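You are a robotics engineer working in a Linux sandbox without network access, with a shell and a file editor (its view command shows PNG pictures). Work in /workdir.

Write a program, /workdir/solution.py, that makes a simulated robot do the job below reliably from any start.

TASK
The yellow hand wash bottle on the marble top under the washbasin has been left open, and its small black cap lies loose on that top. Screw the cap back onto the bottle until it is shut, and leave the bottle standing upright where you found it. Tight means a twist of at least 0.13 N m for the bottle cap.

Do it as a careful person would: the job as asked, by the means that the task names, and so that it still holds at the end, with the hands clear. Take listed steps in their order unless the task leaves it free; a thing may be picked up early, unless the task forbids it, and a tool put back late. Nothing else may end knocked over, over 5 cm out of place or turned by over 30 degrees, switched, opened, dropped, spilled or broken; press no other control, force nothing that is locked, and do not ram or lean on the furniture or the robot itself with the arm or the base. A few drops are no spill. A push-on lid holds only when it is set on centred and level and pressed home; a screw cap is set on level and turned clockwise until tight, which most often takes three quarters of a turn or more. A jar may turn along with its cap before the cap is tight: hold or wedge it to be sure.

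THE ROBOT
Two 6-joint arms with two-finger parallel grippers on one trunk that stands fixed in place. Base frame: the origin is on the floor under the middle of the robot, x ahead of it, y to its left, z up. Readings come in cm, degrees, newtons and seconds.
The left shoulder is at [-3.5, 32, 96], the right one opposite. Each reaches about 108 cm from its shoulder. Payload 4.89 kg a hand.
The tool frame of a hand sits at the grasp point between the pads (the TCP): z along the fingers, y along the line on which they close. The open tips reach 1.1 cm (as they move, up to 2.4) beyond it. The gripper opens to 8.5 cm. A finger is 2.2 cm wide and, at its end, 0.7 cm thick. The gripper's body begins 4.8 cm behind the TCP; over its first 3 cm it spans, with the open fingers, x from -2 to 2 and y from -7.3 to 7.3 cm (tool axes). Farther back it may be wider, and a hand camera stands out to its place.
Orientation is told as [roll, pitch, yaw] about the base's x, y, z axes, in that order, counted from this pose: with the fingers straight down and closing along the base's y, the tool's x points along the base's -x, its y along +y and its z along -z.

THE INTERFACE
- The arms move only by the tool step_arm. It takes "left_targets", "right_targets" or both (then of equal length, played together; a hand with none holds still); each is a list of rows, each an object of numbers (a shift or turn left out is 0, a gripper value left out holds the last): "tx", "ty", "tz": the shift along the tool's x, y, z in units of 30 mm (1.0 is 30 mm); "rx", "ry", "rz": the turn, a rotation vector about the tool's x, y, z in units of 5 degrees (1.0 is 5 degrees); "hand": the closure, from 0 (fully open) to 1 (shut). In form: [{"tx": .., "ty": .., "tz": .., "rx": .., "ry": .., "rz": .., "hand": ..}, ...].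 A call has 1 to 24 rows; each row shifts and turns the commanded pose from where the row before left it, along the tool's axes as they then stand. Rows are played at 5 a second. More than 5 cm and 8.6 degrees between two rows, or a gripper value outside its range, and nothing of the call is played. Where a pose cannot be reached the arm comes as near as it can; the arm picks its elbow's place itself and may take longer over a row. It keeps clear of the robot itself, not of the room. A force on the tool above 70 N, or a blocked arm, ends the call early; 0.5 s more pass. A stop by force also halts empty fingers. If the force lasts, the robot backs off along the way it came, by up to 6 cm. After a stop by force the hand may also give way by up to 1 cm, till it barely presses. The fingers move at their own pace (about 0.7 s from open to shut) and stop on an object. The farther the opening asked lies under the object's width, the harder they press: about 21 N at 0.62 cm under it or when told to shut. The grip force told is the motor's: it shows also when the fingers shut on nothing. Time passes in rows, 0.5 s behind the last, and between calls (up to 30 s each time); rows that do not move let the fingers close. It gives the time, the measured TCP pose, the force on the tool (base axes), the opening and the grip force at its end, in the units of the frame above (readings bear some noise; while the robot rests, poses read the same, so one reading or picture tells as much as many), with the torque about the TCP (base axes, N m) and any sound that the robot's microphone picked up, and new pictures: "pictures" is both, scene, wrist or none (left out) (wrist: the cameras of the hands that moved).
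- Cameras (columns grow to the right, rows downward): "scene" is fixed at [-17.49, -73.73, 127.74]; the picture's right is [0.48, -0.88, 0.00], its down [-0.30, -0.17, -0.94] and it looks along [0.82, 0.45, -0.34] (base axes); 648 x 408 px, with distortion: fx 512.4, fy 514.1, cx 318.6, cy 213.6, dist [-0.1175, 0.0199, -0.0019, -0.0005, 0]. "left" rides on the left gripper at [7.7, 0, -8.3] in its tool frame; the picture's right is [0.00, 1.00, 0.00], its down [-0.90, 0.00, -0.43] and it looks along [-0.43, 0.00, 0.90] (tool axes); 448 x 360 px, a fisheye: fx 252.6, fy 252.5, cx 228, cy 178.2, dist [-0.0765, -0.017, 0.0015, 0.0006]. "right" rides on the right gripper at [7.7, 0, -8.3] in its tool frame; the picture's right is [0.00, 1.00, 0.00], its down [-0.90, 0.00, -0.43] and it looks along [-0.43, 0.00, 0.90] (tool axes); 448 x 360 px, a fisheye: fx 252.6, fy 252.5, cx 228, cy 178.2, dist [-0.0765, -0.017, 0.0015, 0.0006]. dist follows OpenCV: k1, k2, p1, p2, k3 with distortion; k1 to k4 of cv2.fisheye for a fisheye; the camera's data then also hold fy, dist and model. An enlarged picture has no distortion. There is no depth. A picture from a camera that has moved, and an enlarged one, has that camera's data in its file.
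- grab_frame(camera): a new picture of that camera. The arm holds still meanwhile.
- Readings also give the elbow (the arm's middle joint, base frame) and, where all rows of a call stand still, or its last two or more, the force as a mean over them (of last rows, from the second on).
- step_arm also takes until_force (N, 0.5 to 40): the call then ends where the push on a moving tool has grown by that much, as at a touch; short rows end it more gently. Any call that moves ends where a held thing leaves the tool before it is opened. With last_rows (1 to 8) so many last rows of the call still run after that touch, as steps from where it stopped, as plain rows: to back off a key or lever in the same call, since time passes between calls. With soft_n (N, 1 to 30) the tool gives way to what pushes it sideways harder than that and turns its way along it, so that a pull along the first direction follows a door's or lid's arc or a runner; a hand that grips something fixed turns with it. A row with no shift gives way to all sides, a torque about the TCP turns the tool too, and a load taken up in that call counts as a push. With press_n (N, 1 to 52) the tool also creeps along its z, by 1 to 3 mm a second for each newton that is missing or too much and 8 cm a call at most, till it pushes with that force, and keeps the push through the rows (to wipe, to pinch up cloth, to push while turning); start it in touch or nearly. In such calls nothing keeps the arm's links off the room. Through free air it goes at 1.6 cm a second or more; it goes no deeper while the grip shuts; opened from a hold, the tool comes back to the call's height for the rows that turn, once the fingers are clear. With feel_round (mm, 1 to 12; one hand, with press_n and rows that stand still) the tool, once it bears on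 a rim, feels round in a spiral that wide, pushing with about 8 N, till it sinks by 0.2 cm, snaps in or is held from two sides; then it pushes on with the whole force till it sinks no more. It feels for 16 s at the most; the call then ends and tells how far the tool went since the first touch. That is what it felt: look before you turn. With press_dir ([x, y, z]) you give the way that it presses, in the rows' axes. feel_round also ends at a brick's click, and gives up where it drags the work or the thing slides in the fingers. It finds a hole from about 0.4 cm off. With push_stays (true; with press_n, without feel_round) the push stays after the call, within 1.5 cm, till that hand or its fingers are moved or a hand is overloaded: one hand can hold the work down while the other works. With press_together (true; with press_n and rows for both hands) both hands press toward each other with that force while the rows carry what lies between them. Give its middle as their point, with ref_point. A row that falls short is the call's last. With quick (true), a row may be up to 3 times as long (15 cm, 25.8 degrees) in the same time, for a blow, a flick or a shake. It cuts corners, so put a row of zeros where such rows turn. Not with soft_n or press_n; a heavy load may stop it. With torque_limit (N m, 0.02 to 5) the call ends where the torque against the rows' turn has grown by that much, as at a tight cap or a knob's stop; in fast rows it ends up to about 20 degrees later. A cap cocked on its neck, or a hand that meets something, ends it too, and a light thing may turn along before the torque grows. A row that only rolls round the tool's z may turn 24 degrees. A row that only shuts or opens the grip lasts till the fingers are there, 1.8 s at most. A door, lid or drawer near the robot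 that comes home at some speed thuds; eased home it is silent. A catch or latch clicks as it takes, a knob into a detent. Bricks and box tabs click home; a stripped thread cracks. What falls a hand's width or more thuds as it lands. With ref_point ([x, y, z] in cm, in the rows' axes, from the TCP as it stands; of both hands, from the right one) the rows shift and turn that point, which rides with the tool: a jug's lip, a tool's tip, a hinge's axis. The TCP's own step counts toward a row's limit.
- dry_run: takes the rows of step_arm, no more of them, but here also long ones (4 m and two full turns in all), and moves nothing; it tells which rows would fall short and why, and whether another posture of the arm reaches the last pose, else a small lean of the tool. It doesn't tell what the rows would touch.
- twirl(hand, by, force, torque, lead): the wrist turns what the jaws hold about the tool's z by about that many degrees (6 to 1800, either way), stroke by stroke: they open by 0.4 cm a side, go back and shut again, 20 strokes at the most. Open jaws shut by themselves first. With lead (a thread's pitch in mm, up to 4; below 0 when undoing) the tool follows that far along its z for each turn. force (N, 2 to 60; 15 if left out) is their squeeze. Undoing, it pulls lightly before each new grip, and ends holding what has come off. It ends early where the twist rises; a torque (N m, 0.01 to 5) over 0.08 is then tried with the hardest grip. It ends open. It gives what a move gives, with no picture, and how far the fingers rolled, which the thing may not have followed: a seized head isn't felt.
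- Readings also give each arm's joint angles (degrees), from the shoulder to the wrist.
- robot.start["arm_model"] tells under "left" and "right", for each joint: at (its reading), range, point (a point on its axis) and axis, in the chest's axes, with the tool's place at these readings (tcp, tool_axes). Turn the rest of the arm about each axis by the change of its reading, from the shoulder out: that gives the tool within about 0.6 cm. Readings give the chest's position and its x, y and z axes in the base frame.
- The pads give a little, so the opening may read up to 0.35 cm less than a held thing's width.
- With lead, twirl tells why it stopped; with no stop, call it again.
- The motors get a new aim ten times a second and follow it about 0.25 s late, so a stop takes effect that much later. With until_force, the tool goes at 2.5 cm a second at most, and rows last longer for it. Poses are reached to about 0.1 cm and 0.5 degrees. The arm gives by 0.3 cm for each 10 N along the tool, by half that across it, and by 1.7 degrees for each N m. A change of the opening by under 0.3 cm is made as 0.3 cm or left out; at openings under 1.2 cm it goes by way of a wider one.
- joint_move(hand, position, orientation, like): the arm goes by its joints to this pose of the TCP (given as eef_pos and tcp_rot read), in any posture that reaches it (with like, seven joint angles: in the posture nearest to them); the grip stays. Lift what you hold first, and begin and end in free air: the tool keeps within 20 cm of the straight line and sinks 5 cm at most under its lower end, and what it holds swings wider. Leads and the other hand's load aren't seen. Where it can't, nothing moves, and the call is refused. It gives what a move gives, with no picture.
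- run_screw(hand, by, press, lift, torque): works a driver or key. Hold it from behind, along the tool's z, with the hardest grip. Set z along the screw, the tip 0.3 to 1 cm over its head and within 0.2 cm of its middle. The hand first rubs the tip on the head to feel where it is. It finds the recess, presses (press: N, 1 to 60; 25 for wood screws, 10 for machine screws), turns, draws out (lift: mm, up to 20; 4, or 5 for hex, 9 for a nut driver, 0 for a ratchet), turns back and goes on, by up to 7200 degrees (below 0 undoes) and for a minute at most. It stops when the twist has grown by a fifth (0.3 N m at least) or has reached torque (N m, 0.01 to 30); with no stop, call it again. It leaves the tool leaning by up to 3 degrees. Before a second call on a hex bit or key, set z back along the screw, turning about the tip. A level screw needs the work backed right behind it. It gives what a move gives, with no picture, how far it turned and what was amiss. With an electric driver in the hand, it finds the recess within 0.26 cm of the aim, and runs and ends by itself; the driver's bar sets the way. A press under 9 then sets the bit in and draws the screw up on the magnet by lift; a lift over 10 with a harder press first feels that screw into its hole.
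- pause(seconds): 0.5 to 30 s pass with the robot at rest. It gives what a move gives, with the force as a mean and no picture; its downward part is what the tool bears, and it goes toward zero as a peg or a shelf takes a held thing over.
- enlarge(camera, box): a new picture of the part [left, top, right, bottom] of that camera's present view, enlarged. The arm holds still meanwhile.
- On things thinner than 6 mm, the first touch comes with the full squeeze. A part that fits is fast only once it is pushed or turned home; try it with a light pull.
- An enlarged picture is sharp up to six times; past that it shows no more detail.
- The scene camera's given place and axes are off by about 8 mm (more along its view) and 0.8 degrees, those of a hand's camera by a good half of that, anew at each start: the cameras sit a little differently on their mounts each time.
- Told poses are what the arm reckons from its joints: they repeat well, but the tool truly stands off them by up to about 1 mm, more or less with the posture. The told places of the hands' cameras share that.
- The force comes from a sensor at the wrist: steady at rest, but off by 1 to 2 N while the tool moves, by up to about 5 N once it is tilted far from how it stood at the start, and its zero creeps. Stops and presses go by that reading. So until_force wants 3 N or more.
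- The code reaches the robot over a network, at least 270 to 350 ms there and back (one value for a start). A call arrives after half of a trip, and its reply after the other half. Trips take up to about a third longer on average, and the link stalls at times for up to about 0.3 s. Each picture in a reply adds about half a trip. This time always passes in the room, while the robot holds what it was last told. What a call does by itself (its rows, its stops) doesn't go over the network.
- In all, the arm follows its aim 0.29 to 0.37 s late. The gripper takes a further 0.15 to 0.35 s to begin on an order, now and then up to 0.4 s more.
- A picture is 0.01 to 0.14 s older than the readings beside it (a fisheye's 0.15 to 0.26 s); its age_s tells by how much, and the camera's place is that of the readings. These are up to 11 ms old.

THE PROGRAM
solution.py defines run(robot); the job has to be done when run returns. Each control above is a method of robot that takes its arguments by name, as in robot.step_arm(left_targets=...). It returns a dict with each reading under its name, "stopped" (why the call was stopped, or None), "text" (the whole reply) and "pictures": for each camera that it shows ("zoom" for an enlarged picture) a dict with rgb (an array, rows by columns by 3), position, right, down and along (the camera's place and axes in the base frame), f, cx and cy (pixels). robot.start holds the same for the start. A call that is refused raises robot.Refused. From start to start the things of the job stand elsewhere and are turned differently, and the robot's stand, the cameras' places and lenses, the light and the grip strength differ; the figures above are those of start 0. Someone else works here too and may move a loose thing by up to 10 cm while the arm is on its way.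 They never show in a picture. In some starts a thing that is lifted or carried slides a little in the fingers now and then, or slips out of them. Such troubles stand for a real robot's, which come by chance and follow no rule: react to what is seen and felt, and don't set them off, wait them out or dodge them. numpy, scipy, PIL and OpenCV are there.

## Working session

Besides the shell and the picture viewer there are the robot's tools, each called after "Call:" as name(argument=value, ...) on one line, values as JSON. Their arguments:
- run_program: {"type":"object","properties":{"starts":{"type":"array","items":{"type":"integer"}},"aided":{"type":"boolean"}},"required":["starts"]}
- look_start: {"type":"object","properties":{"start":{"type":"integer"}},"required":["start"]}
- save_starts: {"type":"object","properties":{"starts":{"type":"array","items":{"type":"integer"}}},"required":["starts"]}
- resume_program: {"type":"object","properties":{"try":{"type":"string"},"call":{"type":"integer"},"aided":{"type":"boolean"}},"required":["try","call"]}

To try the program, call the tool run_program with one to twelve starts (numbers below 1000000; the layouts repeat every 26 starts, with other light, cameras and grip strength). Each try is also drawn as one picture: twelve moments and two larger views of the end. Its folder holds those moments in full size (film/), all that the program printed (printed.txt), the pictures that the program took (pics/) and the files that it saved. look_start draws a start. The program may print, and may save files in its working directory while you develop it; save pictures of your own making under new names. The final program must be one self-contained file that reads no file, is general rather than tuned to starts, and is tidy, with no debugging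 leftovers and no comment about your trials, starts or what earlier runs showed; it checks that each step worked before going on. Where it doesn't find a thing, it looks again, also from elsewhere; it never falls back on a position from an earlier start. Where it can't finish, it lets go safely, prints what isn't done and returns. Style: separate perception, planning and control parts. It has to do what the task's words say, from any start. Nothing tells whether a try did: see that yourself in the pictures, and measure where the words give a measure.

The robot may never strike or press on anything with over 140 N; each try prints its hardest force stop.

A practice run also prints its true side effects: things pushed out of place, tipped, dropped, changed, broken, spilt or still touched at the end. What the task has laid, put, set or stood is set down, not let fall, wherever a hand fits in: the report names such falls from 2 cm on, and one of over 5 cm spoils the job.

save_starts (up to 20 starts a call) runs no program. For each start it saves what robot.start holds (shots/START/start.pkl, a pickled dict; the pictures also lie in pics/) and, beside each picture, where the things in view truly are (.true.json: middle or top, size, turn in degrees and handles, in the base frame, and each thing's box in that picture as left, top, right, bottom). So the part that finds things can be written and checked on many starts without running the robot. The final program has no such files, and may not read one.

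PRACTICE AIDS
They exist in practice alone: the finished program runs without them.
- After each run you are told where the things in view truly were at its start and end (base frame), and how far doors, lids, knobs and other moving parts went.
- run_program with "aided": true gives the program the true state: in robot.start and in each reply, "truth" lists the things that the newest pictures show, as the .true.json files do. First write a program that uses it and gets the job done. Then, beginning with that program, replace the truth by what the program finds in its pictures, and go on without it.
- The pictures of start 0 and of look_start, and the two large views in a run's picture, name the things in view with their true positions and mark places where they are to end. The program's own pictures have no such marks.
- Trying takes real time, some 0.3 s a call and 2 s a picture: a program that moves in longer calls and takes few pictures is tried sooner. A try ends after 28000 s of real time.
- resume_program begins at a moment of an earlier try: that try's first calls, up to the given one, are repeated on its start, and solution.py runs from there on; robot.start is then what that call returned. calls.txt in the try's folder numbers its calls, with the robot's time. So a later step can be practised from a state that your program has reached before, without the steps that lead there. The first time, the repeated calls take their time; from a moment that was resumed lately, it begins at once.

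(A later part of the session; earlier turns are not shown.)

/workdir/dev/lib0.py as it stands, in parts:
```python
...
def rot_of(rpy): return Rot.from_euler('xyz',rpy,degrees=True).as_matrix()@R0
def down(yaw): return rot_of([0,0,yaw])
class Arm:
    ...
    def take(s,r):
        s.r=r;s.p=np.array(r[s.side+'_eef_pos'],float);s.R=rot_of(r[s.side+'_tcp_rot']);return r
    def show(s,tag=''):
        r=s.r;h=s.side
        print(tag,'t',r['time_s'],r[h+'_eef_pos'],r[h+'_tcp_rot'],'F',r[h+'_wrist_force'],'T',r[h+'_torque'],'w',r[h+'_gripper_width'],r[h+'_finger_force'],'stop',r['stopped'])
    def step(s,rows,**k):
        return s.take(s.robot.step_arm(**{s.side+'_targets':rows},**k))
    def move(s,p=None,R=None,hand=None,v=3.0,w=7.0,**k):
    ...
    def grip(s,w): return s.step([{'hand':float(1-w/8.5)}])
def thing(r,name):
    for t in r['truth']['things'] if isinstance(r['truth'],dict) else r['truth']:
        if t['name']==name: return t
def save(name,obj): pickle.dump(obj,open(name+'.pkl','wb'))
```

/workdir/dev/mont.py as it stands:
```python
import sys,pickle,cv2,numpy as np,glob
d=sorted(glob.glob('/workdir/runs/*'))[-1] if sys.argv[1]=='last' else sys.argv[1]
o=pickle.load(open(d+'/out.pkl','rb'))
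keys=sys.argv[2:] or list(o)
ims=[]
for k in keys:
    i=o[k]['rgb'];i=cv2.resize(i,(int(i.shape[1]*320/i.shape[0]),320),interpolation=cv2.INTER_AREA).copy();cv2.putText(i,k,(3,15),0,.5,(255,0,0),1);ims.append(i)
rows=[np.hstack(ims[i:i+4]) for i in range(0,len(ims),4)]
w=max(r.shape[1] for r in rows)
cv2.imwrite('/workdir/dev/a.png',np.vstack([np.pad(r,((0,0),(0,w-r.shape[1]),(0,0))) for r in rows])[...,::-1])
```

Call:
run_program(starts=[4], aided=true)

```text
start 4: the program ran to its end; ended at 38 s after 23 calls; force stops 0; side effects: hand wash/cap is still touched; picture: runs/003_start4/film.png
truly, at the start (base frame, cm): hand wash bottle middle [70.2, -1.4, 85.0], turned -113.0 degrees; temperature knob middle [87.0, 27.3, 112.2], turned to 0.0 degrees (shut -45.0, open 45.0); tap lever middle [86.0, 27.3, 107.1], turned to 0.0 degrees (shut 0.0, open 48.0); bottle cap middle [55.0, 0.0, 77.3], turned 0.0 degrees
truly, at the end (base frame, cm): hand wash bottle middle [70.3, -1.4, 85.0], turned -118.0 degrees; bottle cap middle [70.3, -1.4, 93.2], turned -150.0 degrees; hand towel middle [82.5, -36.0, 69.5], its own corners [[83.2, -48.4, 56.5], [84.5, -24.0, 57.1], [81.7, -24.6, 58.4], [81.2, -48.3, 59.1]], 7% lying open
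truly, parts that move: temperature knob turns from -45 (shut) to 45 (open) degrees: 0 at the start, 0 to 0 on the way, 0 at the end; tap lever turns from 0 (shut) to 48 (open) degrees: 0 at the start, 0 to 0 on the way, 0 at the end; vanity drawer slides from 0 (shut) to 300 (open) mm: 0 at the start, 0 to 0 on the way, 0 at the end
3, 111.4], 'now': 0.0, 'shut_open': [0.0, 48.0]}, {'name': 'hand towel', 'centre': [82.5, -36.0, 69.5], 'corners': [[84.5, -24.0, 57.1], [81.3, -23.2, 79.8], [81.4, -48.5, 67.2], [83.6, -48.5, 67.5]], 'top_z': 81.2, 'own_corners': [[83.2, -48.4, 56.5], [84.5, -24.0, 57.1], [81.7, -24.6, 58.4], [81.2, -48.3, 59.1]], 'lies_open': 0.07}]
turn0 t 30.0 [70.19, -1.37, 95.17] [0.2, -0.1, -15.2] F [-1.2, 0.3, 5.8] T [0.08, 0.06, 0.01] w 2.44 33.6 stop None
turn1 t 31.9 [70.18, -1.41, 95.15] [0.3, 0.0, -45.1] F [-0.3, 0.8, 5.6] T [0.09, 0.07, 0.02] w 2.44 34.1 stop None
turn2 t 33.6 [70.18, -1.38, 95.13] [0.3, 0.0, -75.1] F [-0.4, 0.6, 5.4] T [0.06, 0.07, 0.01] w 2.44 33.8 stop None
turn3 t 35.5 [70.22, -1.4, 95.1] [0.3, 0.1, -104.9] F [-0.3, 0.6, 5.6] T [0.05, 0.04, 0.03] w 2.44 33.5 stop None
turn4 t 37.2 [70.26, -1.35, 95.07] [0.2, 0.1, -135.1] F [-0.3, 0.4, 5.8] T [0.0, 0.11, 0.05] w 2.44 33.7 stop None
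[{'name': 'hand wash bottle', 'centre': [70.3, -1.4, 85.0], 'size': [4.8, 4.8, 16.8], 'yaw': -118.0, 'tilt': 0, 'foot_top_z': [76.6, 93.4]}, {'name': 'bottle cap', 'centre': [70.3, -1.4, 93.2], 'size': [2.5, 2.4, 1.4], 'yaw': -150.0, 'tilt': 0, 'foot_top_z': [92.4, 93.9]}, {'name': 'tap lever', 'centre': [86.0, 27.3, 107.1], 'handles': [[86.0, 27.3, 105.0]], 'moves': 'turns', 'axis': [0.0, 1.0, 0.0], 'pivot': [86.0, 27.3, 111.4], 'now': 0.0, 'shut_open': [0.0, 48.0]}, {'name': 'hand towel', 'centre': [82.5, -36.0, 69.5], 'corners': [[84.5, -24.0, 57.1], [81.3, -23.2, 79.8], [81.4, -48.5, 67.2], [83.6, -48.5, 67.5]], 'top_z': 81.2, 'own_corners': [[83.2, -48.4, 56.5], [84.5, -24.0, 57.1], [81.7, -24.6, 58.4], [81.2, -48.3, 59.1]], 'lies_open': 0.07}]
time_s: 37.2
left_eef_pos: [52.64, 19.25, 116.76]
left_tcp_rot: [0.0, -0.1, 0.0]
left_wrist_force: [0.0, 0.2, 0.2]
left_mean force: [-0.04, -0.03, -0.02]
left_torque: [-0.03, 0.02, -0.01]
left_gripper_width: 8.51
left_finger_force: 0.2
left_joint angles: [11.0, 1.4, 0.0, 85.0, 86.4, 90.0, 11.0]
left_elbow: [6.9, 41.09, 138.51]
right_eef_pos: [70.26, -1.35, 95.07]
right_tcp_rot: [0.2, 0.1, -135.1]
right_wrist_force: [-0.3, 0.4, 5.8]
right_mean force: [-0.23, 0.47, 5.62]
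right_torque: [0.0, 0.11, 0.05]
right_gripper_width: 2.44
right_finger_force: 33.7
right_joint angles: [22.2, 39.1, 0.0, 65.2, 104.5, 90.2, 157.4]
right_elbow: [30.6, -31.23, 129.01]
right joints allow a turn about the tool's z of: [10.0, -330.0]
chest position: [-0.01, 0.02, 96.0]
chest axes: [[1.0, 0.0, 0.0001], [0.0, 1.0, 0.0], [-0.0001, 0.0, 1.0]]
```

```bash
cd /workdir; cut -c1-330 runs/003_start4/printed.txt | grep -v '^left\|^right\|^chest' | head -30; cat runs/003_start4/calls.txt | tr '\n' ';'; python3 dev/mont.py last
```

```text
 t 3.0 [51.95, -2.96, 104.94] [-0.2, 0.1, 15.1] F [-0.2, -0.6, 0.2] T [0.1, -0.05, 0.02] w 3.83 0.1 stop None
 t 5.7 [55.1, 0.04, 83.96] [0.2, -0.1, 15.0] F [0.2, -0.3, 0.0] T [0.07, 0.01, -0.01] w 3.83 0.1 stop None
 t 6.9 [55.01, 0.0, 81.03] [0.1, 0.0, 15.0] F [0.1, 0.0, 0.3] T [-0.01, 0.02, 0.0] w 3.83 0.1 stop None
touch t 10.5 [54.93, 0.01, 78.86] [0.1, 0.0, 15.0] F [0.2, -0.2, 0.9] T [-0.02, 0.01, 0.05] w 3.83 0.7 stop stopped in row 11 (right hand): the force on the tool changed by as much as was asked; the commanded pose now lies on the row's line, as far along as the tool got
time_s: 10.5
stopped in row 11 (right hand): the force on the tool changed by as much as was asked; the commanded pose now lies on the row's line, as far along as the tool got
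 t 12.4 [54.93, 0.01, 78.87] [0.1, 0.0, 15.0] F [-0.4, -0.5, 0.3] T [0.05, -0.05, 0.04] w 3.83 0.2 stop None
 t 13.6 [54.95, 0.03, 79.25] [0.1, 0.0, 15.0] F [-0.1, 0.0, -0.3] T [0.01, 0.0, -0.01] w 3.83 0.1 stop None
grip t 15.5 [54.95, 0.03, 79.24] [0.1, 0.0, 15.0] F [-0.3, 0.3, -0.4] T [-0.04, -0.04, -0.02] w 2.44 33.8 stop None
[{'name': 'hand wash bottle', 'centre': [70.2, -1.4, 85.0], 'size': [4.8, 4.8, 16.8], 'yaw': -113.0, 'tilt': 0, 'foot_top_z': [76.6, 93.4]}, {'name': 'bottle cap', 'centre': [55.0, 0.1, 77.3], 'size': [2.5, 2.4, 1.4], 'yaw': 0.0, 'tilt': 0, 'foot_top_z': [76.6, 78.1]}, {'name': 'vanity drawer', 'centre': [61.8, 18.9, 44.6], 'han
 t 18.5 [55.01, 0.01, 98.03] [0.1, 0.0, 15.0] F [0.0, -0.1, 0.1] T [0.03, 0.0, 0.01] w 2.44 33.7 stop None
 t 20.7 [70.2, -1.4, 97.49] [-0.2, -0.1, 15.0] F [-0.7, 0.1, 0.1] T [-0.03, -0.1, -0.01] w 2.44 34.0 stop None
 t 21.9 [70.19, -1.37, 96.29] [0.2, 0.3, 15.0] F [0.1, -0.3, 0.4] T [0.03, 0.03, 0.03] w 2.44 33.1 stop None
[{'name': 'hand wash bottle', 'centre': [70.2, -1.4, 85.0], 'size': [4.8, 4.8, 16.8], 'yaw': -113.0, 'tilt': 0, 'foot_top_z': [76.6, 93.4]}, {'name': 'bottle cap', 'centre': [70.2, -1.4, 94.4], 'size': [2.5, 2.4, 1.4], 'yaw': 0.0, 'tilt': 0, 'foot_top_z': [93.7, 95.1]}, {'name': 'tap lever', 'centre': [86.0, 27.3, 107.1], 'handl
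touch t 25.9 [70.21, -1.39, 95.2] [0.2, 0.2, 15.0] F [-0.5, -0.1, 1.0] T [0.0, 0.02, 0.01] w 2.44 33.7 stop stopped in row 10 (right hand): the force on the tool changed by as much as was asked; the commanded pose now lies on the row's line, as far along as the tool got
 t 27.7 [70.22, -1.39, 95.2] [0.2, 0.2, 15.0] F [-0.4, -0.4, 0.4] T [0.05, 0.01, 0.01] w 2.44 33.9 stop None
[{'name': 'hand wash bottle', 'centre': [70.2, -1.4, 85.0], 'size': [4.8, 4.8, 16.8], 'yaw': -113.0, 'tilt': 0, 'foot_top_z': [76.6, 93.4]}, {'name': 'bottle cap', 'centre': [70.2, -1.4, 93.3], 'size': [2.5, 2.4, 1.4], 'yaw': 0.0, 'tilt': 0, 'foot_top_z': [92.6, 94.0]}, {'name': 'tap lever', 'centre': [86.0, 27.3, 107.1], 'handl
turn0 t 30.0 [70.19, -1.37, 95.17] [0.2, -0.1, -15.2] F [-1.2, 0.3, 5.8] T [0.08, 0.06, 0.01] w 2.44 33.6 stop None
turn1 t 31.9 [70.18, -1.41, 95.15] [0.3, 0.0, -45.1] F [-0.3, 0.8, 5.6] T [0.09, 0.07, 0.02] w 2.44 34.1 stop None
turn2 t 33.6 [70.18, -1.38, 95.13] [0.3, 0.0, -75.1] F [-0.4, 0.6, 5.4] T [0.06, 0.07, 0.01] w 2.44 33.8 stop None
turn3 t 35.5 [70.22, -1.4, 95.1] [0.3, 0.1, -104.9] F [-0.3, 0.6, 5.6] T [0.05, 0.04, 0.03] w 2.44 33.5 stop None
turn4 t 37.2 [70.26, -1.35, 95.07] [0.2, 0.1, -135.1] F [-0.3, 0.4, 5.8] T [0.0, 0.11, 0.05] w 2.44 33.7 stop None
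[{'name': 'hand wash bottle', 'centre': [70.3, -1.4, 85.0], 'size': [4.8, 4.8, 16.8], 'yaw': -118.0, 'tilt': 0, 'foot_top_z': [76.6, 93.4]}, {'name': 'bottle cap', 'centre': [70.3, -1.4, 93.2], 'size': [2.5, 2.4, 1.4], 'yaw': -150.0, 'tilt': 0, 'foot_top_z': [92.4, 93.9]}, {'name': 'tap lever', 'centre': [86.0, 27.3, 107.1], 'ha
time_s: 37.2
1 3.0 s step_arm;2 5.7 s step_arm;3 6.9 s step_arm;4 7.2 s grab_frame;5 10.5 s step_arm;6 12.4 s pause;7 13.6 s step_arm;8 15.5 s step_arm;9 15.8 s enlarge;10 18.5 s step_arm;11 20.7 s step_arm;12 21.9 s step_arm;13 22.3 s grab_frame;14 22.7 s enlarge;15 25.9 s step_arm;16 27.7 s pause;17 28.0 s enlarge;18 30.0 s step_arm;19 31.9 s step_arm;20 33.6 s step_arm;21 35.5 s step_arm;22 37.2 s step_arm;23 37.6 s enlarge;
```

View /workdir/dev/a.png

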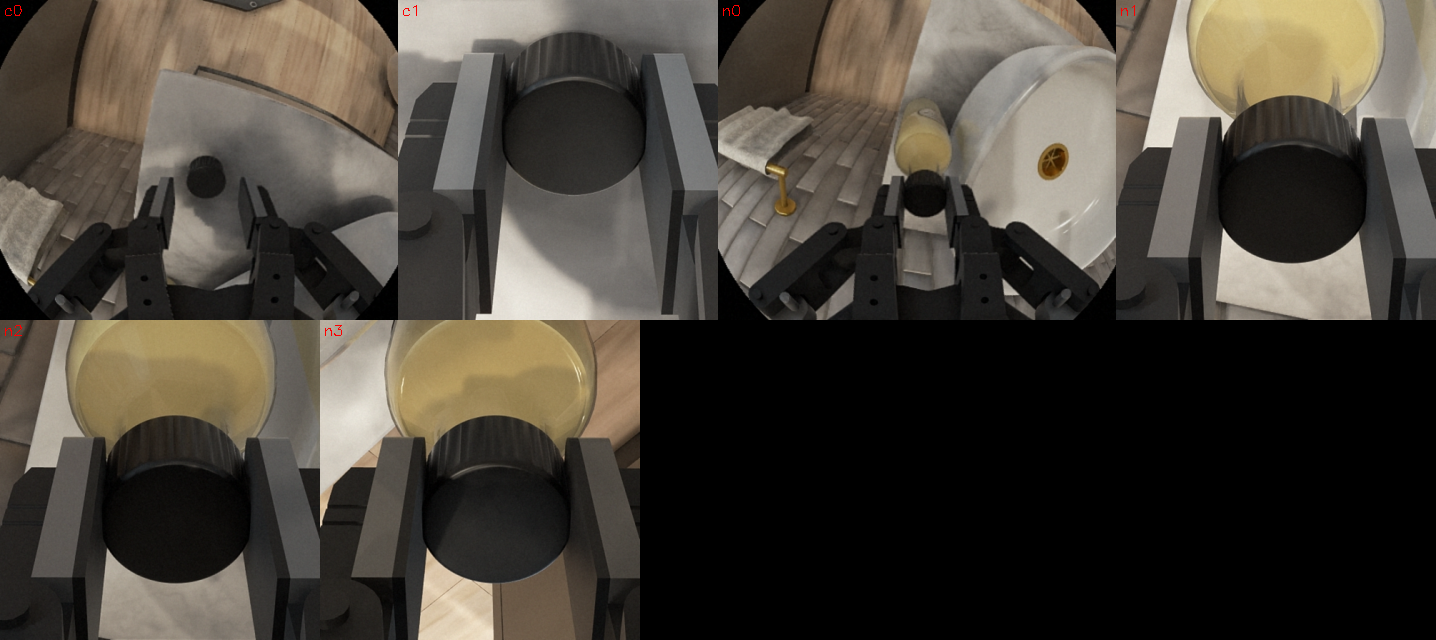

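```bash
cd /workdir; cat >> dev/lib0.py <<'E'
def tr(robot,tag=''):
    r=robot.grab_frame(camera='scene')
    print('   TRUTH',tag,[(t['name'][-3:],t['centre'],t['yaw'],t['tilt']) for t in r['truth'] if 'bottle' in t['name']])
E
cat > dev/e3.py <<'E'
def run(robot):
    a=Arm(robot,'right');out={}
    a.take(robot.pause(seconds=0.5))
    a.grip(3.4);a.show()
    a.step([{'rz':-4.5}]*12);a.show()
    T=[]
    for i in range(8):
        r=robot.pause(seconds=0.5);T.append(r['right_torque'][2])
    print(T)
    print(robot.pause(seconds=3)['text'])
    a.take(robot.pause(seconds=0.5))
    a.step([{'hand':1.0}]);a.show('grip');tr(robot)
    a.step([{}]*8,press_n=25);a.show('press')
    for i in range(14):
        a.step([{'rz':2.0}]*2+[{}]*2,press_n=25,torque_limit=0.25);a.show('turn%d'%i)
        if i%2: tr(robot)
        if a.r['stopped']: print(a.r['text']);break
    tr(robot)
E
cat dev/lib0.py dev/e3.py > solution.py
```

```text
(no output)
```

Call:
resume_program(try="003_start4", call=22, aided=true)

```text
start 4: the program ran to its end; ended at 96 s after 38 calls; force stops 0; side effects: hand wash/cap is still touched; picture: runs/004_start4/film.png
truly, at the start (base frame, cm): hand wash bottle middle [70.2, -1.4, 85.0], turned -113.0 degrees; temperature knob middle [87.0, 27.3, 112.2], turned to 0.0 degrees (shut -45.0, open 45.0); tap lever middle [86.0, 27.3, 107.1], turned to 0.0 degrees (shut 0.0, open 48.0); bottle cap middle [55.0, 0.0, 77.3], turned 0.0 degrees
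truly, at the end (base frame, cm): hand wash bottle middle [70.3, -1.3, 85.0], turned 178.0 degrees; bottle cap middle [70.3, -1.4, 93.0], turned -69.0 degrees; hand towel middle [82.5, -36.0, 69.5], its own corners [[83.2, -48.4, 56.5], [84.5, -24.0, 57.1], [81.7, -24.6, 58.4], [81.2, -48.3, 59.1]], 7% lying open
truly, parts that move: temperature knob turns from -45 (shut) to 45 (open) degrees: 0 at the start, 0 to 0 on the way, 0 at the end; tap lever turns from 0 (shut) to 48 (open) degrees: 0 at the start, 0 to 0 on the way, 0 at the end; vanity drawer slides from 0 (shut) to 300 (open) mm: 0 at the start, 0 to 0 on the way, 0 at the end
.2], -150.0, 0)]
press t 64.8 [70.27, -1.37, 94.7] [-0.2, 0.2, 134.9] F [-1.5, -1.2, 24.5] T [-0.11, 0.19, 0.01] w 2.41 33.8 stop None
turn0 t 66.6 [70.3, -1.33, 94.68] [-0.3, 0.1, 114.9] F [-2.9, -1.8, 24.6] T [-0.11, 0.18, 0.02] w 2.41 33.7 stop None
turn1 t 68.5 [70.27, -1.34, 94.66] [-0.4, 0.0, 95.2] F [-2.0, -1.8, 26.9] T [-0.1, 0.15, 0.04] w 2.41 33.7 stop None
   TRUTH  [('tle', [70.3, -1.3, 85.0], -119.0, 0), ('cap', [70.3, -1.3, 93.1], 170.0, 0)]
turn2 t 70.8 [70.27, -1.36, 94.64] [-0.2, -0.2, 75.1] F [-1.8, -0.4, 24.6] T [-0.03, 0.08, 0.04] w 2.41 33.6 stop None
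turn3 t 72.6 [70.26, -1.36, 94.63] [-0.1, -0.3, 54.9] F [-1.2, -0.4, 24.3] T [-0.01, 0.16, 0.05] w 2.41 34.8 stop None
   TRUTH  [('tle', [70.3, -1.3, 85.0], -119.0, 0), ('cap', [70.3, -1.4, 93.1], 130.0, 0)]
turn4 t 75.0 [70.26, -1.36, 94.6] [-0.1, -0.3, 35.2] F [-2.0, -0.6, 24.5] T [-0.01, 0.11, 0.01] w 2.41 33.7 stop None
turn5 t 76.8 [70.27, -1.36, 94.58] [0.0, -0.4, 15.2] F [-2.4, 0.2, 24.4] T [-0.07, 0.18, 0.01] w 2.41 33.7 stop None
   TRUTH  [('tle', [70.3, -1.3, 85.0], -119.0, 0), ('cap', [70.3, -1.4, 93.1], 90.0, 0)]
turn6 t 79.1 [70.25, -1.35, 94.56] [0.2, -0.3, -4.8] F [-0.9, 0.2, 24.5] T [-0.05, 0.1, 0.03] w 2.41 34.0 stop None
turn7 t 80.9 [70.29, -1.34, 94.55] [0.2, -0.2, -24.9] F [-2.4, 0.7, 24.6] T [-0.1, 0.18, 0.02] w 2.41 33.9 stop None
   TRUTH  [('tle', [70.3, -1.3, 85.0], -119.0, 0), ('cap', [70.3, -1.4, 93.0], 50.0, 0)]
turn8 t 83.4 [70.27, -1.35, 94.56] [0.4, -0.2, -44.9] F [-1.1, 0.9, 24.5] T [-0.08, 0.11, 0.04] w 2.41 34.3 stop None
turn9 t 85.2 [70.28, -1.35, 94.54] [0.5, 0.0, -64.8] F [-0.7, 0.8, 26.1] T [-0.08, 0.08, 0.11] w 2.41 33.5 stop None
   TRUTH  [('tle', [70.3, -1.4, 85.0], -120.0, 0), ('cap', [70.3, -1.4, 93.0], 10.0, 0)]
turn10 t 87.9 [70.32, -1.38, 94.53] [0.4, -0.1, -84.7] F [-1.5, -1.7, 26.5] T [-0.11, 0.08, 0.16] w 2.41 33.9 stop None
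turn11 t 89.7 [70.33, -1.4, 94.52] [0.5, 0.1, -104.8] F [1.5, 0.0, 24.3] T [-0.05, 0.0, 0.12] w 2.41 34.0 stop None
   TRUTH  [('tle', [70.4, -1.4, 85.0], -145.0, 0), ('cap', [70.4, -1.4, 93.0], -30.0, 0)]
turn12 t 92.8 [70.31, -1.36, 94.51] [0.3, 0.3, -124.8] F [-0.7, -1.4, 24.7] T [-0.02, 0.12, 0.15] w 2.41 33.6 stop None
turn13 t 94.7 [70.33, -1.36, 94.5] [0.1, 0.6, -144.6] F [-0.8, 0.3, 26.7] T [-0.03, 0.06, 0.21] w 2.41 33.8 stop None
   TRUTH  [('tle', [70.3, -1.3, 85.0], 179.0, 0), ('cap', [70.3, -1.4, 93.0], -69.0, 0)]
   TRUTH  [('tle', [70.3, -1.3, 85.0], 178.0, 0), ('cap', [70.3, -1.4, 93.0], -69.0, 0)]
```

```bash
cd /workdir; grep -n -m3 '^\[0\|^\[-' runs/004_start4/printed.txt; grep -m12 'right_' runs/004_start4/printed.txt; cat > dev/e4.py <<'E'
def run(robot):
    r=robot.step_arm(left_targets=[{'hand':1.0}],right_targets=[{'hand':1.0}])
    r=robot.pause(seconds=0.5)
    print('GRIP',r['left_finger_force'],r['right_finger_force'],r['right_gripper_width'])
E
cat dev/lib0.py dev/e4.py > solution.py
```

```text
3:[0.01, 0.01, 0.02, 0.01, 0.0, 0.01, 0.01, 0.02]
right_eef_pos: [70.25, -1.41, 94.71]
right_tcp_rot: [0.1, 0.0, 134.9]
right_wrist_force: [-0.4, 0.2, 0.2]
right_mean force: [-0.19, 0.05, 0.28]
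right_torque: [-0.03, -0.03, 0.01]
right_gripper_width: 3.43
right_finger_force: 0.0
right_joint angles: [22.1, 39.3, 0.0, 65.4, 104.7, 90.0, -112.7]
right_elbow: [30.69, -31.2, 128.92]
```

Call:
run_program(starts=[0,1,2,3,5,6,7,13], aided=true)

```text
start 0: the program ran to its end; ended at 3 s after 2 calls; force stops 0; side effects: none; picture: runs/005_start0/film.png
truly, at the start (base frame, cm): hand wash bottle middle [62.2, -62.4, 85.0], turned -111.0 degrees; bottle cap middle [42.4, -42.4, 77.3], turned -45.0 degrees
truly, at the end (base frame, cm): hand wash bottle middle [62.2, -62.4, 85.0], turned -111.0 degrees; bottle cap middle [42.4, -42.4, 77.3], turned -45.0 degrees
GRIP 17.5 15.5 0.0

start 1: the program ran to its end; ended at 4 s after 2 calls; force stops 0; side effects: none; picture: runs/005_start1/film.png
truly, at the start (base frame, cm): hand wash bottle middle [76.3, 4.5, 85.0], turned 117.0 degrees; tap lever middle [91.0, 32.3, 107.1], turned to 0.0 degrees (shut 0.0, open 48.0); temperature knob middle [92.0, 32.3, 112.2], turned to 0.0 degrees (shut -45.0, open 45.0); bottle cap middle [60.0, 5.0, 77.3], turned 0.0 degrees
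truly, at the end (base frame, cm): hand wash bottle middle [76.3, 4.5, 85.0], turned 117.0 degrees; tap lever middle [91.0, 32.3, 107.1], turned to 0.0 degrees (shut 0.0, open 48.0); temperature knob middle [92.0, 32.3, 112.2], turned to 0.0 degrees (shut -45.0, open 45.0); bottle cap middle [60.0, 5.0, 77.3], turned 0.0 degrees
truly, parts that move: tap lever turns from 0 (shut) to 48 (open) degrees: 0 at the start, 0 to 0 on the way, 0 at the end; temperature knob turns from -45 (shut) to 45 (open) degrees: 0 at the start, 0 to 0 on the way, 0 at the end
GRIP 23.0 34.3 0.0

start 2: the program ran to its end; ended at 4 s after 2 calls; force stops 0; side effects: none; picture: runs/005_start2/film.png
truly, at the start (base frame, cm): hand wash bottle middle [86.9, -1.2, 85.0], turned 45.0 degrees; tap lever middle [101.0, 27.3, 107.1], turned to 0.0 degrees (shut 0.0, open 48.0); temperature knob middle [102.0, 27.3, 112.2], turned to 0.0 degrees (shut -45.0, open 45.0); bottle cap middle [70.0, 0.0, 77.3], turned 0.0 degrees
truly, at the end (base frame, cm): hand wash bottle middle [86.9, -1.2, 85.0], turned 45.0 degrees; tap lever middle [101.0, 27.3, 107.1], turned to 0.0 degrees (shut 0.0, open 48.0); temperature knob middle [102.0, 27.3, 112.2], turned to 0.0 degrees (shut -45.0, open 45.0); bottle cap middle [70.0, 0.0, 77.3], turned 0.0 degrees
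truly, parts that move: tap lever turns from 0 (shut) to 48 (open) degrees: 0 at the start, 0 to 0 on the way, 0 at the end; temperature knob turns from -45 (shut) to 45 (open) degrees: 0 at the start, 0 to 0 on the way, 0 at the end
GRIP 33.1 33.0 0.0

start 3: the program ran to its end; ended at 3 s after 2 calls; force stops 0; side effects: none; picture: runs/005_start3/film.png
truly, at the start (base frame, cm): hand wash bottle middle [83.3, -6.1, 85.0], turned -24.0 degrees; tap lever middle [96.0, 22.3, 107.1], turned to 0.0 degrees (shut 0.0, open 48.0); temperature knob middle [97.0, 22.3, 112.2], turned to 0.0 degrees (shut -45.0, open 45.0)
truly, at the end (base frame, cm): hand wash bottle middle [83.3, -6.1, 85.0], turned -24.0 degrees; tap lever middle [96.0, 22.3, 107.1], turned to 0.0 degrees (shut 0.0, open 48.0); temperature knob middle [97.0, 22.3, 112.2], turned to 0.0 degrees (shut -45.0, open 45.0)
truly, parts that move: tap lever turns from 0 (shut) to 48 (open) degrees: 0 at the start, 0 to 0 on the way, 0 at the end; temperature knob turns from -45 (shut) to 45 (open) degrees: 0 at the start, 0 to 0 on the way, 0 at the end
GRIP 28.8 27.5 0.0

start 5: the program ran to its end; ended at 3 s after 2 calls; force stops 0; side effects: none; picture: runs/005_start5/film.png
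truly, at the start (base frame, cm): hand wash bottle middle [81.3, 10.3, 85.0], turned -10.0 degrees; tap lever middle [91.0, 37.3, 107.1], turned to 0.0 degrees (shut 0.0, open 48.0); temperature knob middle [92.0, 37.3, 112.2], turned to 0.0 degrees (shut -45.0, open 45.0); bottle cap middle [60.0, 10.0, 77.3], turned 0.0 degrees
truly, at the end (base frame, cm): hand wash bottle middle [81.3, 10.3, 85.0], turned -10.0 degrees; tap lever middle [91.0, 37.3, 107.1], turned to 0.0 degrees (shut 0.0, open 48.0); temperature knob middle [92.0, 37.3, 112.2], turned to 0.0 degrees (shut -45.0, open 45.0); bottle cap middle [60.0, 10.0, 77.3], turned 0.0 degrees
truly, parts that move: tap lever turns from 0 (shut) to 48 (open) degrees: 0 at the start, 0 to 0 on the way, 0 at the end; temperature knob turns from -45 (shut) to 45 (open) degrees: 0 at the start, 0 to 0 on the way, 0 at the end
GRIP 33.1 32.0 0.0

start 6: the program ran to its end; ended at 3 s after 2 calls; force stops 0; side effects: none; picture: runs/005_start6/film.png
truly, at the start (base frame, cm): hand wash bottle middle [45.8, -52.7, 85.0], turned -120.0 degrees; bottle cap middle [38.9, -45.9, 77.3], turned -45.0 degrees; temperature knob middle [80.8, -49.2, 112.2], turned to 0.0 degrees (shut -45.0, open 45.0); tap lever middle [80.1, -48.5, 107.1], turned to 0.0 degrees (shut 0.0, open 48.0)
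truly, at the end (base frame, cm): hand wash bottle middle [45.8, -52.7, 85.0], turned -120.0 degrees; bottle cap middle [38.9, -45.9, 77.3], turned -45.0 degrees; temperature knob middle [80.8, -49.2, 112.2], turned to 0.0 degrees (shut -45.0, open 45.0); tap lever middle [80.1, -48.5, 107.1], turned to 0.0 degrees (shut 0.0, open 48.0)
truly, parts that move: temperature knob turns from -45 (shut) to 45 (open) degrees: 0 at the start, 0 to 0 on the way, 0 at the end; tap lever turns from 0 (shut) to 48 (open) degrees: 0 at the start, 0 to 0 on the way, 0 at the end
GRIP 21.7 22.8 0.0

start 7: the program ran to its end; ended at 4 s after 2 calls; force stops 0; side effects: none; picture: runs/005_start7/film.png
truly, at the start (base frame, cm): hand wash bottle middle [66.6, -69.4, 85.0], turned 99.0 degrees; bottle cap middle [46.0, -45.9, 77.3], turned -45.0 degrees
truly, at the end (base frame, cm): hand wash bottle middle [66.6, -69.4, 85.0], turned 99.0 degrees; bottle cap middle [46.0, -45.9, 77.3], turned -45.0 degrees
GRIP 32.3 29.0 0.0

start 13: the program ran to its end; ended at 3 s after 2 calls; force stops 0; side effects: none; picture: runs/005_start13/film.png
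truly, at the start (base frame, cm): hand wash bottle middle [66.9, -6.7, 85.0], turned -101.0 degrees; temperature knob middle [67.0, 22.3, 112.2], turned to 0.0 degrees (shut -45.0, open 45.0); tap lever middle [66.0, 22.3, 107.1], turned to 0.0 degrees (shut 0.0, open 48.0); soap pump middle [58.8, -67.0, 91.9], slid to -0.0 (shut 0.0, open 1.3); hand towel middle [62.5, -41.0, 69.5], its own corners [[63.2, -53.4, 56.5], [64.5, -29.0, 57.1], [61.7, -29.6, 58.4], [61.2, -53.3, 59.1]], 7% lying open; soap dispenser middle [61.0, -67.0, 83.0], turned 0.0 degrees
truly, at the end (base frame, cm): hand wash bottle middle [66.9, -6.7, 85.0], turned -101.0 degrees; temperature knob middle [67.0, 22.3, 112.2], turned to 0.0 degrees (shut -45.0, open 45.0); tap lever middle [66.0, 22.3, 107.1], turned to 0.0 degrees (shut 0.0, open 48.0); soap pump middle [58.8, -67.0, 91.9], slid to -0.0 (shut 0.0, open 1.3); hand towel middle [62.5, -41.0, 69.5], its own corners [[63.2, -53.4, 56.5], [64.5, -29.0, 57.1], [61.7, -29.6, 58.4], [61.2, -53.3, 59.1]], 7% lying open; soap dispenser middle [61.0, -67.0, 83.0], turned 0.0 degrees
truly, parts that move: temperature knob turns from -45 (shut) to 45 (open) degrees: 0 at the start, 0 to 0 on the way, 0 at the end; tap lever turns from 0 (shut) to 48 (open) degrees: 0 at the start, 0 to 0 on the way, 0 at the end; soap pump slides from 0 (shut) to 13 (open) mm: -0 at the start, -0 to -0 on the way, -0 at the end
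GRIP 28.9 26.7 0.0
```

```bash
cd /workdir; cat > dev/e5.py <<'E'
def run(robot):
    a=Arm(robot,'right');a.take(robot.pause(seconds=0.5))
    b=np.array([70.2,-1.4]);R=down(15)
    for off in [(0.1,0),(0,0.1),(0.2,0),(0,0.2),(-0.3,0),(0,-0.3),(0.45,0),(0,0.45)]:
        p=b+off
        a.move([*p,96.6],R);a.move([*p,96.4],R)
        a.move([*p,94.0],R,v=0.15,until_force=4);z1=a.p[2]
        a.step([{}]*6,press_n=8)
        print(off,'touch z',z1,'pressed',a.r['right_eef_pos'],a.r['right_wrist_force']);tr(robot)
        a.move([*a.p[:2],96.8],R,v=0.5)
        r=robot.grab_frame(camera='scene');t=thing(r,'hand wash bottle');b=np.array(t['centre'][:2]);print('     after',t['centre'],t['tilt'])
E
cat dev/lib0.py dev/e5.py > solution.py
```

```text
(no output)
```

Call:
resume_program(try="003_start4", call=12, aided=true)

```text
start 4: the program ran to its end; ended at 97 s after 57 calls; force stops 0; side effects: hand wash/cap is still touched; picture: runs/006_start4/film.png
truly, at the start (base frame, cm): hand wash bottle middle [70.2, -1.4, 85.0], turned -113.0 degrees; temperature knob middle [87.0, 27.3, 112.2], turned to 0.0 degrees (shut -45.0, open 45.0); tap lever middle [86.0, 27.3, 107.1], turned to 0.0 degrees (shut 0.0, open 48.0); bottle cap middle [55.0, 0.0, 77.3], turned 0.0 degrees
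truly, at the end (base frame, cm): hand wash bottle middle [70.2, -1.4, 85.0], turned -113.0 degrees; bottle cap middle [70.2, -0.9, 94.5], turned 0.0 degrees; tap lever middle [86.0, 27.3, 107.1], turned to 0.0 degrees (shut 0.0, open 48.0)
truly, parts that move: temperature knob turns from -45 (shut) to 45 (open) degrees: 0 at the start, 0 to 0 on the way, 0 at the end; tap lever turns from 0 (shut) to 48 (open) degrees: 0 at the start, 0 to 0 on the way, 0 at the end; vanity drawer slides from 0 (shut) to 300 (open) mm: 0 at the start, 0 to 0 on the way, 0 at the end
(0.1, 0) touch z 96.05 pressed [70.31, -1.38, 96.04] [-0.5, -0.5, 8.1]
   TRUTH  [('tle', [70.2, -1.4, 85.0], -113.0, 0), ('cap', [70.3, -1.4, 94.1], 0.0, 0)]
     after [70.2, -1.4, 85.0] 0
(0, 0.1) touch z 96.02 pressed [70.18, -1.29, 95.99] [-1.1, -1.2, 9.6]
   TRUTH  [('tle', [70.2, -1.4, 85.0], -113.0, 0), ('cap', [70.2, -1.3, 94.1], 0.0, 1)]
     after [70.2, -1.4, 85.0] 0
(0.2, 0) touch z 96.03 pressed [70.44, -1.37, 96.02] [-0.8, -0.9, 7.9]
   TRUTH  [('tle', [70.2, -1.4, 85.0], -113.0, 0), ('cap', [70.5, -1.4, 94.1], 0.0, 0)]
     after [70.2, -1.4, 85.0] 0
(0, 0.2) touch z 96.05 pressed [70.17, -1.2, 96.03] [-0.8, -0.3, 7.7]
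   TRUTH  [('tle', [70.2, -1.4, 85.0], -113.0, 0), ('cap', [70.2, -1.2, 94.1], 0.0, 0)]
     after [70.2, -1.4, 85.0] 0
(-0.3, 0) touch z 96.02 pressed [69.89, -1.42, 96.0] [0.6, 0.0, 8.0]
   TRUTH  [('tle', [70.2, -1.4, 85.0], -113.0, 0), ('cap', [69.9, -1.4, 94.1], 0.0, 0)]
     after [70.2, -1.4, 85.0] 0
(0, -0.3) touch z 96.04 pressed [70.24, -1.66, 96.03] [-1.2, -0.4, 7.9]
   TRUTH  [('tle', [70.2, -1.4, 85.0], -113.0, 0), ('cap', [70.3, -1.6, 94.1], 0.0, 0)]
     after [70.2, -1.4, 85.0] 0
(0.45, 0) touch z 96.04 pressed [70.65, -1.37, 96.03] [-0.5, -0.4, 8.0]
   TRUTH  [('tle', [70.2, -1.4, 85.0], -113.0, 0), ('cap', [70.7, -1.4, 94.1], 0.0, 0)]
     after [70.2, -1.4, 85.0] 0
(0, 0.45) touch z 96.03 pressed [70.23, -0.94, 96.02] [-0.8, -0.4, 6.6]
   TRUTH  [('tle', [70.2, -1.4, 85.0], -113.0, 0), ('cap', [70.3, -0.9, 94.1], 0.0, 0)]
     after [70.2, -1.4, 85.0] 0
```

```bash
cd /workdir; cat > dev/e5.py <<'E'
def run(robot):
    a=Arm(robot,'right');a.take(robot.pause(seconds=0.5))
    b=np.array([70.2,-1.4]);R=down(15)
    for off in [(0,0),(0.04,0),(0.07,0),(-0.04,0),(-0.08,0),(-0.12,0),(-0.16,0),(0,0.04),(0,0.07),(0,-0.04),(0,-0.08),(0,-0.12),(0,-0.16)]:
        p=b+off
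        a.move([*p,96.6],R);a.move([*p,96.4],R)
        a.move([*p,94.0],R,v=0.15,until_force=4)
        print(off,'touch',a.r['right_eef_pos'],a.r['right_wrist_force'])
        a.move([*a.p[:2],96.8],R,v=0.5)
    tr(robot)
    for off in [(0.15,0),(0,0.25)]:
        p=b+off
        a.move([*p,96.6],R);a.move([*p,96.4],R)
        a.move([*p,94.0],R,v=0.15,until_force=4)
        a.step([{}]*4,press_n=8,feel_round=3);a.show(off);print(a.r['text'].split('left_eef')[0],a.r['text'].split('chest axes')[1][60:]);tr(robot)
        a.move([*a.p[:2],96.8],R,v=0.5);tr(robot)
E
cat dev/lib0.py dev/e5.py > solution.py
```

```text
(no output)
```

Call:
resume_program(try="003_start4", call=12, aided=true)

```text
start 4: the program ran to its end; ended at 172 s after 68 calls; force stops 0; side effects: hand wash/cap is still touched; picture: runs/007_start4/film.png
truly, at the start (base frame, cm): hand wash bottle middle [70.2, -1.4, 85.0], turned -113.0 degrees; temperature knob middle [87.0, 27.3, 112.2], turned to 0.0 degrees (shut -45.0, open 45.0); tap lever middle [86.0, 27.3, 107.1], turned to 0.0 degrees (shut 0.0, open 48.0); bottle cap middle [55.0, 0.0, 77.3], turned 0.0 degrees
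truly, at the end (base frame, cm): hand wash bottle middle [69.8, -1.2, 86.2], turned -108.0 degrees; bottle cap middle [69.9, -1.2, 94.4], turned 0.0 degrees; tap lever middle [86.0, 27.3, 107.1], turned to 0.0 degrees (shut 0.0, open 48.0)
truly, parts that move: temperature knob turns from -45 (shut) to 45 (open) degrees: 0 at the start, 0 to 0 on the way, 0 at the end; tap lever turns from 0 (shut) to 48 (open) degrees: 0 at the start, 0 to 0 on the way, 0 at the end
(0, 0) touch [70.21, -1.4, 95.22] [-0.5, -0.6, 1.0]
(0.04, 0) touch [70.17, -1.34, 95.19] [0.1, -0.3, -1.2]
(0.07, 0) touch [70.28, -1.46, 95.22] [0.0, -0.5, -1.8]
(-0.04, 0) touch [70.12, -1.36, 95.2] [0.1, -0.6, -2.1]
(-0.08, 0) touch [70.11, -1.38, 95.21] [-0.2, -0.3, -1.5]
(-0.12, 0) touch [70.14, -1.43, 95.18] [0.3, -0.5, -1.9]
(-0.16, 0) touch [69.99, -1.4, 95.21] [-0.4, -0.1, -1.8]
(0, 0.04) touch [70.22, -1.37, 95.21] [-0.4, -0.2, -1.6]
(0, 0.07) touch [70.22, -1.29, 95.2] [-0.3, -0.1, -1.1]
(0, -0.04) touch [70.17, -1.42, 95.21] [0.1, 0.0, -1.5]
(0, -0.08) touch [70.24, -1.47, 95.18] [0.0, 0.4, -1.3]
(0, -0.12) touch [70.26, -1.5, 95.21] [-0.1, 0.1, -1.9]
(0, -0.16) touch [70.25, -1.54, 95.19] [-0.1, -0.1, -1.4]
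   TRUTH  [('tle', [70.3, -1.5, 86.6], -113.0, 0), ('cap', [70.3, -1.5, 94.9], 0.0, 0)]
(0.15, 0) t 143.3 [70.41, -1.58, 95.18] [0.2, -0.5, 14.6] F [0.3, 1.3, 6.1] T [0.07, -0.02, 0.03] w 2.44 34.1 stop None
time_s: 143.3
 , 1.0]]
   TRUTH  [('tle', [70.5, -1.6, 85.0], -110.0, 0), ('cap', [70.5, -1.6, 93.3], -1.0, 0)]
   TRUTH  [('tle', [70.4, -1.7, 86.2], -109.0, 1), ('cap', [70.5, -1.7, 94.4], 0.0, 1)]
(0, 0.25) t 169.5 [70.0, -1.19, 95.2] [0.0, -0.5, 14.6] F [1.8, -1.5, 5.7] T [0.01, -0.11, 0.02] w 2.44 33.6 stop None
time_s: 169.5
 , 1.0]]
   TRUTH  [('tle', [70.1, -1.2, 85.0], -109.0, 0), ('cap', [70.1, -1.2, 93.3], -1.0, 0)]
   TRUTH  [('tle', [69.8, -1.2, 86.2], -108.0, 1), ('cap', [69.9, -1.2, 94.4], 0.0, 1)]
```

```bash
cd /workdir; cat > dev/e5.py <<'E'
def run(robot):
    a=Arm(robot,'right');a.take(robot.pause(seconds=0.5));a.show()
    R=down(15)
    def sh(d,n=1,**k):
        t=R.T@np.array(d)/3/n
        a.step([dict(tx=float(t[0]),ty=float(t[1]),tz=float(t[2]))]*n,**k)
    for d in [(0,0.3,0),(0,-0.05,0),(0,-0.05,0),(0.05,0,0),(-0.05,0,0)]:
        sh(d);p=a.r['right_eef_pos'],a.r['right_tcp_rot'];a.take(robot.pause(seconds=1));print(d,p,a.r['right_eef_pos'],a.r['right_tcp_rot'])
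    for i in range(10):
        z0=a.p[2]
        sh((0,0,-1.5),10,until_force=4);print('touch',a.r['right_eef_pos'],a.r['right_tcp_rot'],a.r['right_wrist_force'])
        if a.p[2]<95.6: break
        sh((0,0,z0-a.p[2]));sh((0,-0.025,0));print('   up',a.r['right_eef_pos'])
    tr(robot)
E
cat dev/lib0.py dev/e5.py > solution.py
```

```text
(no output)
```

Call:
resume_program(try="003_start4", call=12, aided=true)

```text
start 4: the program ran to its end; ended at 72 s after 34 calls; force stops 0; side effects: hand wash/cap is still touched; picture: runs/008_start4/film.png
truly, at the start (base frame, cm): hand wash bottle middle [70.2, -1.4, 85.0], turned -113.0 degrees; temperature knob middle [87.0, 27.3, 112.2], turned to 0.0 degrees (shut -45.0, open 45.0); tap lever middle [86.0, 27.3, 107.1], turned to 0.0 degrees (shut 0.0, open 48.0); bottle cap middle [55.0, 0.0, 77.3], turned 0.0 degrees
truly, at the end (base frame, cm): hand wash bottle middle [70.2, -1.4, 85.0], turned -113.0 degrees; bottle cap middle [70.2, -1.4, 93.3], turned 0.0 degrees; tap lever middle [86.0, 27.3, 107.1], turned to 0.0 degrees (shut 0.0, open 48.0); hand towel middle [82.5, -36.0, 69.5], its own corners [[83.2, -48.4, 56.5], [84.5, -24.0, 57.1], [81.7, -24.6, 58.4], [81.2, -48.3, 59.1]], 7% lying open
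truly, parts that move: temperature knob turns from -45 (shut) to 45 (open) degrees: 0 at the start, 0 to 0 on the way, 0 at the end; tap lever turns from 0 (shut) to 48 (open) degrees: 0 at the start, 0 to 0 on the way, 0 at the end
 t 23.3 [70.19, -1.38, 96.3] [0.2, 0.2, 15.0] F [0.0, -0.5, 0.7] T [0.06, 0.01, 0.03] w 2.44 33.4 stop None
(0, 0.3, 0) ([70.19, -1.11, 96.3], [0.2, 0.2, 15.0]) [70.18, -1.11, 96.31] [0.2, 0.2, 15.0]
(0, -0.05, 0) ([70.17, -1.19, 96.3], [0.2, 0.2, 15.0]) [70.18, -1.19, 96.3] [0.2, 0.2, 15.0]
(0, -0.05, 0) ([70.18, -1.19, 96.29], [0.2, 0.2, 15.0]) [70.18, -1.19, 96.3] [0.2, 0.2, 15.0]
(0.05, 0, 0) ([70.3, -1.17, 96.3], [0.2, 0.2, 15.0]) [70.3, -1.17, 96.31] [0.2, 0.2, 15.0]
(-0.05, 0, 0) ([70.22, -1.18, 96.32], [0.2, 0.2, 15.0]) [70.23, -1.19, 96.31] [0.2, 0.2, 15.0]
touch [70.21, -1.2, 96.04] [0.2, 0.2, 15.0] [0.1, -0.4, 0.6]
   up [70.22, -1.19, 96.31]
touch [70.23, -1.21, 96.03] [0.2, 0.2, 15.0] [-0.2, -0.1, 1.4]
   up [70.2, -1.2, 96.27]
touch [70.21, -1.21, 96.03] [0.2, 0.2, 15.0] [-0.2, -0.4, 1.3]
   up [70.22, -1.29, 96.23]
touch [70.22, -1.29, 96.03] [0.2, 0.2, 15.0] [-0.1, 0.0, 1.3]
   up [70.24, -1.31, 96.25]
touch [70.22, -1.3, 96.04] [0.2, 0.2, 15.0] [0.2, -0.2, 1.0]
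   up [70.19, -1.31, 96.23]
touch [70.18, -1.29, 96.04] [0.2, 0.2, 15.0] [-0.2, -0.4, 1.1]
   up [70.18, -1.3, 96.23]
touch [70.19, -1.3, 96.03] [0.1, 0.2, 15.0] [-0.4, -0.3, 1.6]
   up [70.22, -1.31, 96.22]
touch [70.22, -1.42, 95.2] [0.2, 0.2, 15.0] [-0.4, 0.0, 1.1]
   TRUTH  [('tle', [70.2, -1.4, 85.0], -113.0, 0), ('cap', [70.2, -1.4, 93.3], 0.0, 0)]
```

```bash
cd /workdir; cat > dev/e6.py <<'E'
def run(robot):
    a=Arm(robot,'right');out={}
    l=Arm(robot,'left');l.move([40,50,118],down(0))
    poses=[([55,-10,112],[0,0,0]),([58,0,108],[0,0,-45]),([58,0,108],[0,0,45]),([60,18,108],[0,0,0]),([60,18,108],[0,-25,0]),([66,0,102],[0,-25,20]),([66,0,102],[0,-25,-30]),
           ([62,-5,108],[0,-55,10]),([62,-15,112],[0,-80,20]),([62,-15,105],[0,-55,-30]),([55,-15,105],[0,-20,70]),([55,-10,112],[0,0,0])]
    for i,(p,r) in enumerate(poses):
        a.move(p,rot_of(r));a.show(i)
        out['p%d'%i]=robot.grab_frame(camera='right')['pictures']['right']
    save('out',out)
E
cat dev/lib0.py dev/e6.py > solution.py
```

```text
(no output)
```

Call:
run_program(starts=[4], aided=true)

```text
start 4: the program ran to its end; ended at 42 s after 25 calls; force stops 0; side effects: none; picture: runs/009_start4/film.png
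truly, at the start (base frame, cm): hand wash bottle middle [70.2, -1.4, 85.0], turned -113.0 degrees; temperature knob middle [87.0, 27.3, 112.2], turned to 0.0 degrees (shut -45.0, open 45.0); tap lever middle [86.0, 27.3, 107.1], turned to 0.0 degrees (shut 0.0, open 48.0); bottle cap middle [55.0, 0.0, 77.3], turned 0.0 degrees
truly, at the end (base frame, cm): hand wash bottle middle [70.2, -1.4, 85.0], turned -113.0 degrees; bottle cap middle [55.0, 0.0, 77.3], turned 0.0 degrees
truly, parts that move: temperature knob turns from -45 (shut) to 45 (open) degrees: 0 at the start, 0 to 0 on the way, 0 at the end; tap lever turns from 0 (shut) to 48 (open) degrees: 0 at the start, 0 to 0 on the way, 0 at the end
0 t 5.7 [55.02, -9.93, 111.96] [-0.1, 0.1, 0.0] F [0.1, -0.6, -0.2] T [0.11, -0.01, -0.01] w 8.51 0.0 stop None
1 t 8.7 [58.01, -0.06, 108.07] [0.0, -0.3, -45.1] F [-0.3, -0.9, -0.1] T [0.14, -0.05, -0.01] w 8.51 0.0 stop None
2 t 12.7 [58.0, -0.08, 107.95] [0.2, -0.3, 45.0] F [0.0, -0.3, 0.3] T [0.03, -0.03, 0.0] w 8.51 0.0 stop None
3 t 15.7 [59.92, 17.97, 107.9] [-0.1, 0.0, 0.2] F [-0.4, -0.9, 0.3] T [0.12, -0.06, 0.01] w 8.51 0.0 stop None
4 t 18.0 [60.02, 18.0, 108.15] [0.3, -24.8, -0.2] F [0.3, 0.1, 0.2] T [0.02, 0.08, 0.01] w 8.51 0.0 stop None
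5 t 20.9 [65.98, 0.03, 101.95] [-0.2, -24.9, 20.0] F [0.3, 0.3, 0.0] T [-0.05, 0.08, -0.01] w 8.51 0.0 stop None
6 t 24.1 [66.06, -0.03, 102.03] [0.0, -24.9, -30.0] F [0.3, -0.4, -0.3] T [0.06, 0.02, 0.02] w 8.51 0.0 stop None
7 t 27.2 [61.97, -4.99, 108.04] [-0.2, -55.1, 10.2] F [0.9, 0.8, -0.4] T [-0.03, 0.08, -0.04] w 8.51 0.0 stop None
8 t 29.5 [61.95, -14.97, 111.88] [-1.0, -79.8, 21.1] F [1.7, 1.0, -0.2] T [0.01, 0.07, -0.03] w 8.51 0.1 stop None
9 t 32.6 [62.11, -14.97, 105.05] [0.6, -54.9, -30.6] F [-0.2, 0.0, 0.2] T [0.05, 0.02, 0.03] w 8.51 0.1 stop None
10 t 37.2 [54.98, -15.05, 104.98] [0.2, -20.0, 70.0] F [0.8, -0.1, 0.3] T [-0.01, 0.14, 0.06] w 8.51 0.1 stop None
11 t 40.9 [54.95, -9.93, 111.97] [-0.1, -0.3, -0.3] F [-0.1, -0.4, -0.3] T [0.06, -0.03, -0.01] w 8.51 0.2 stop None
```

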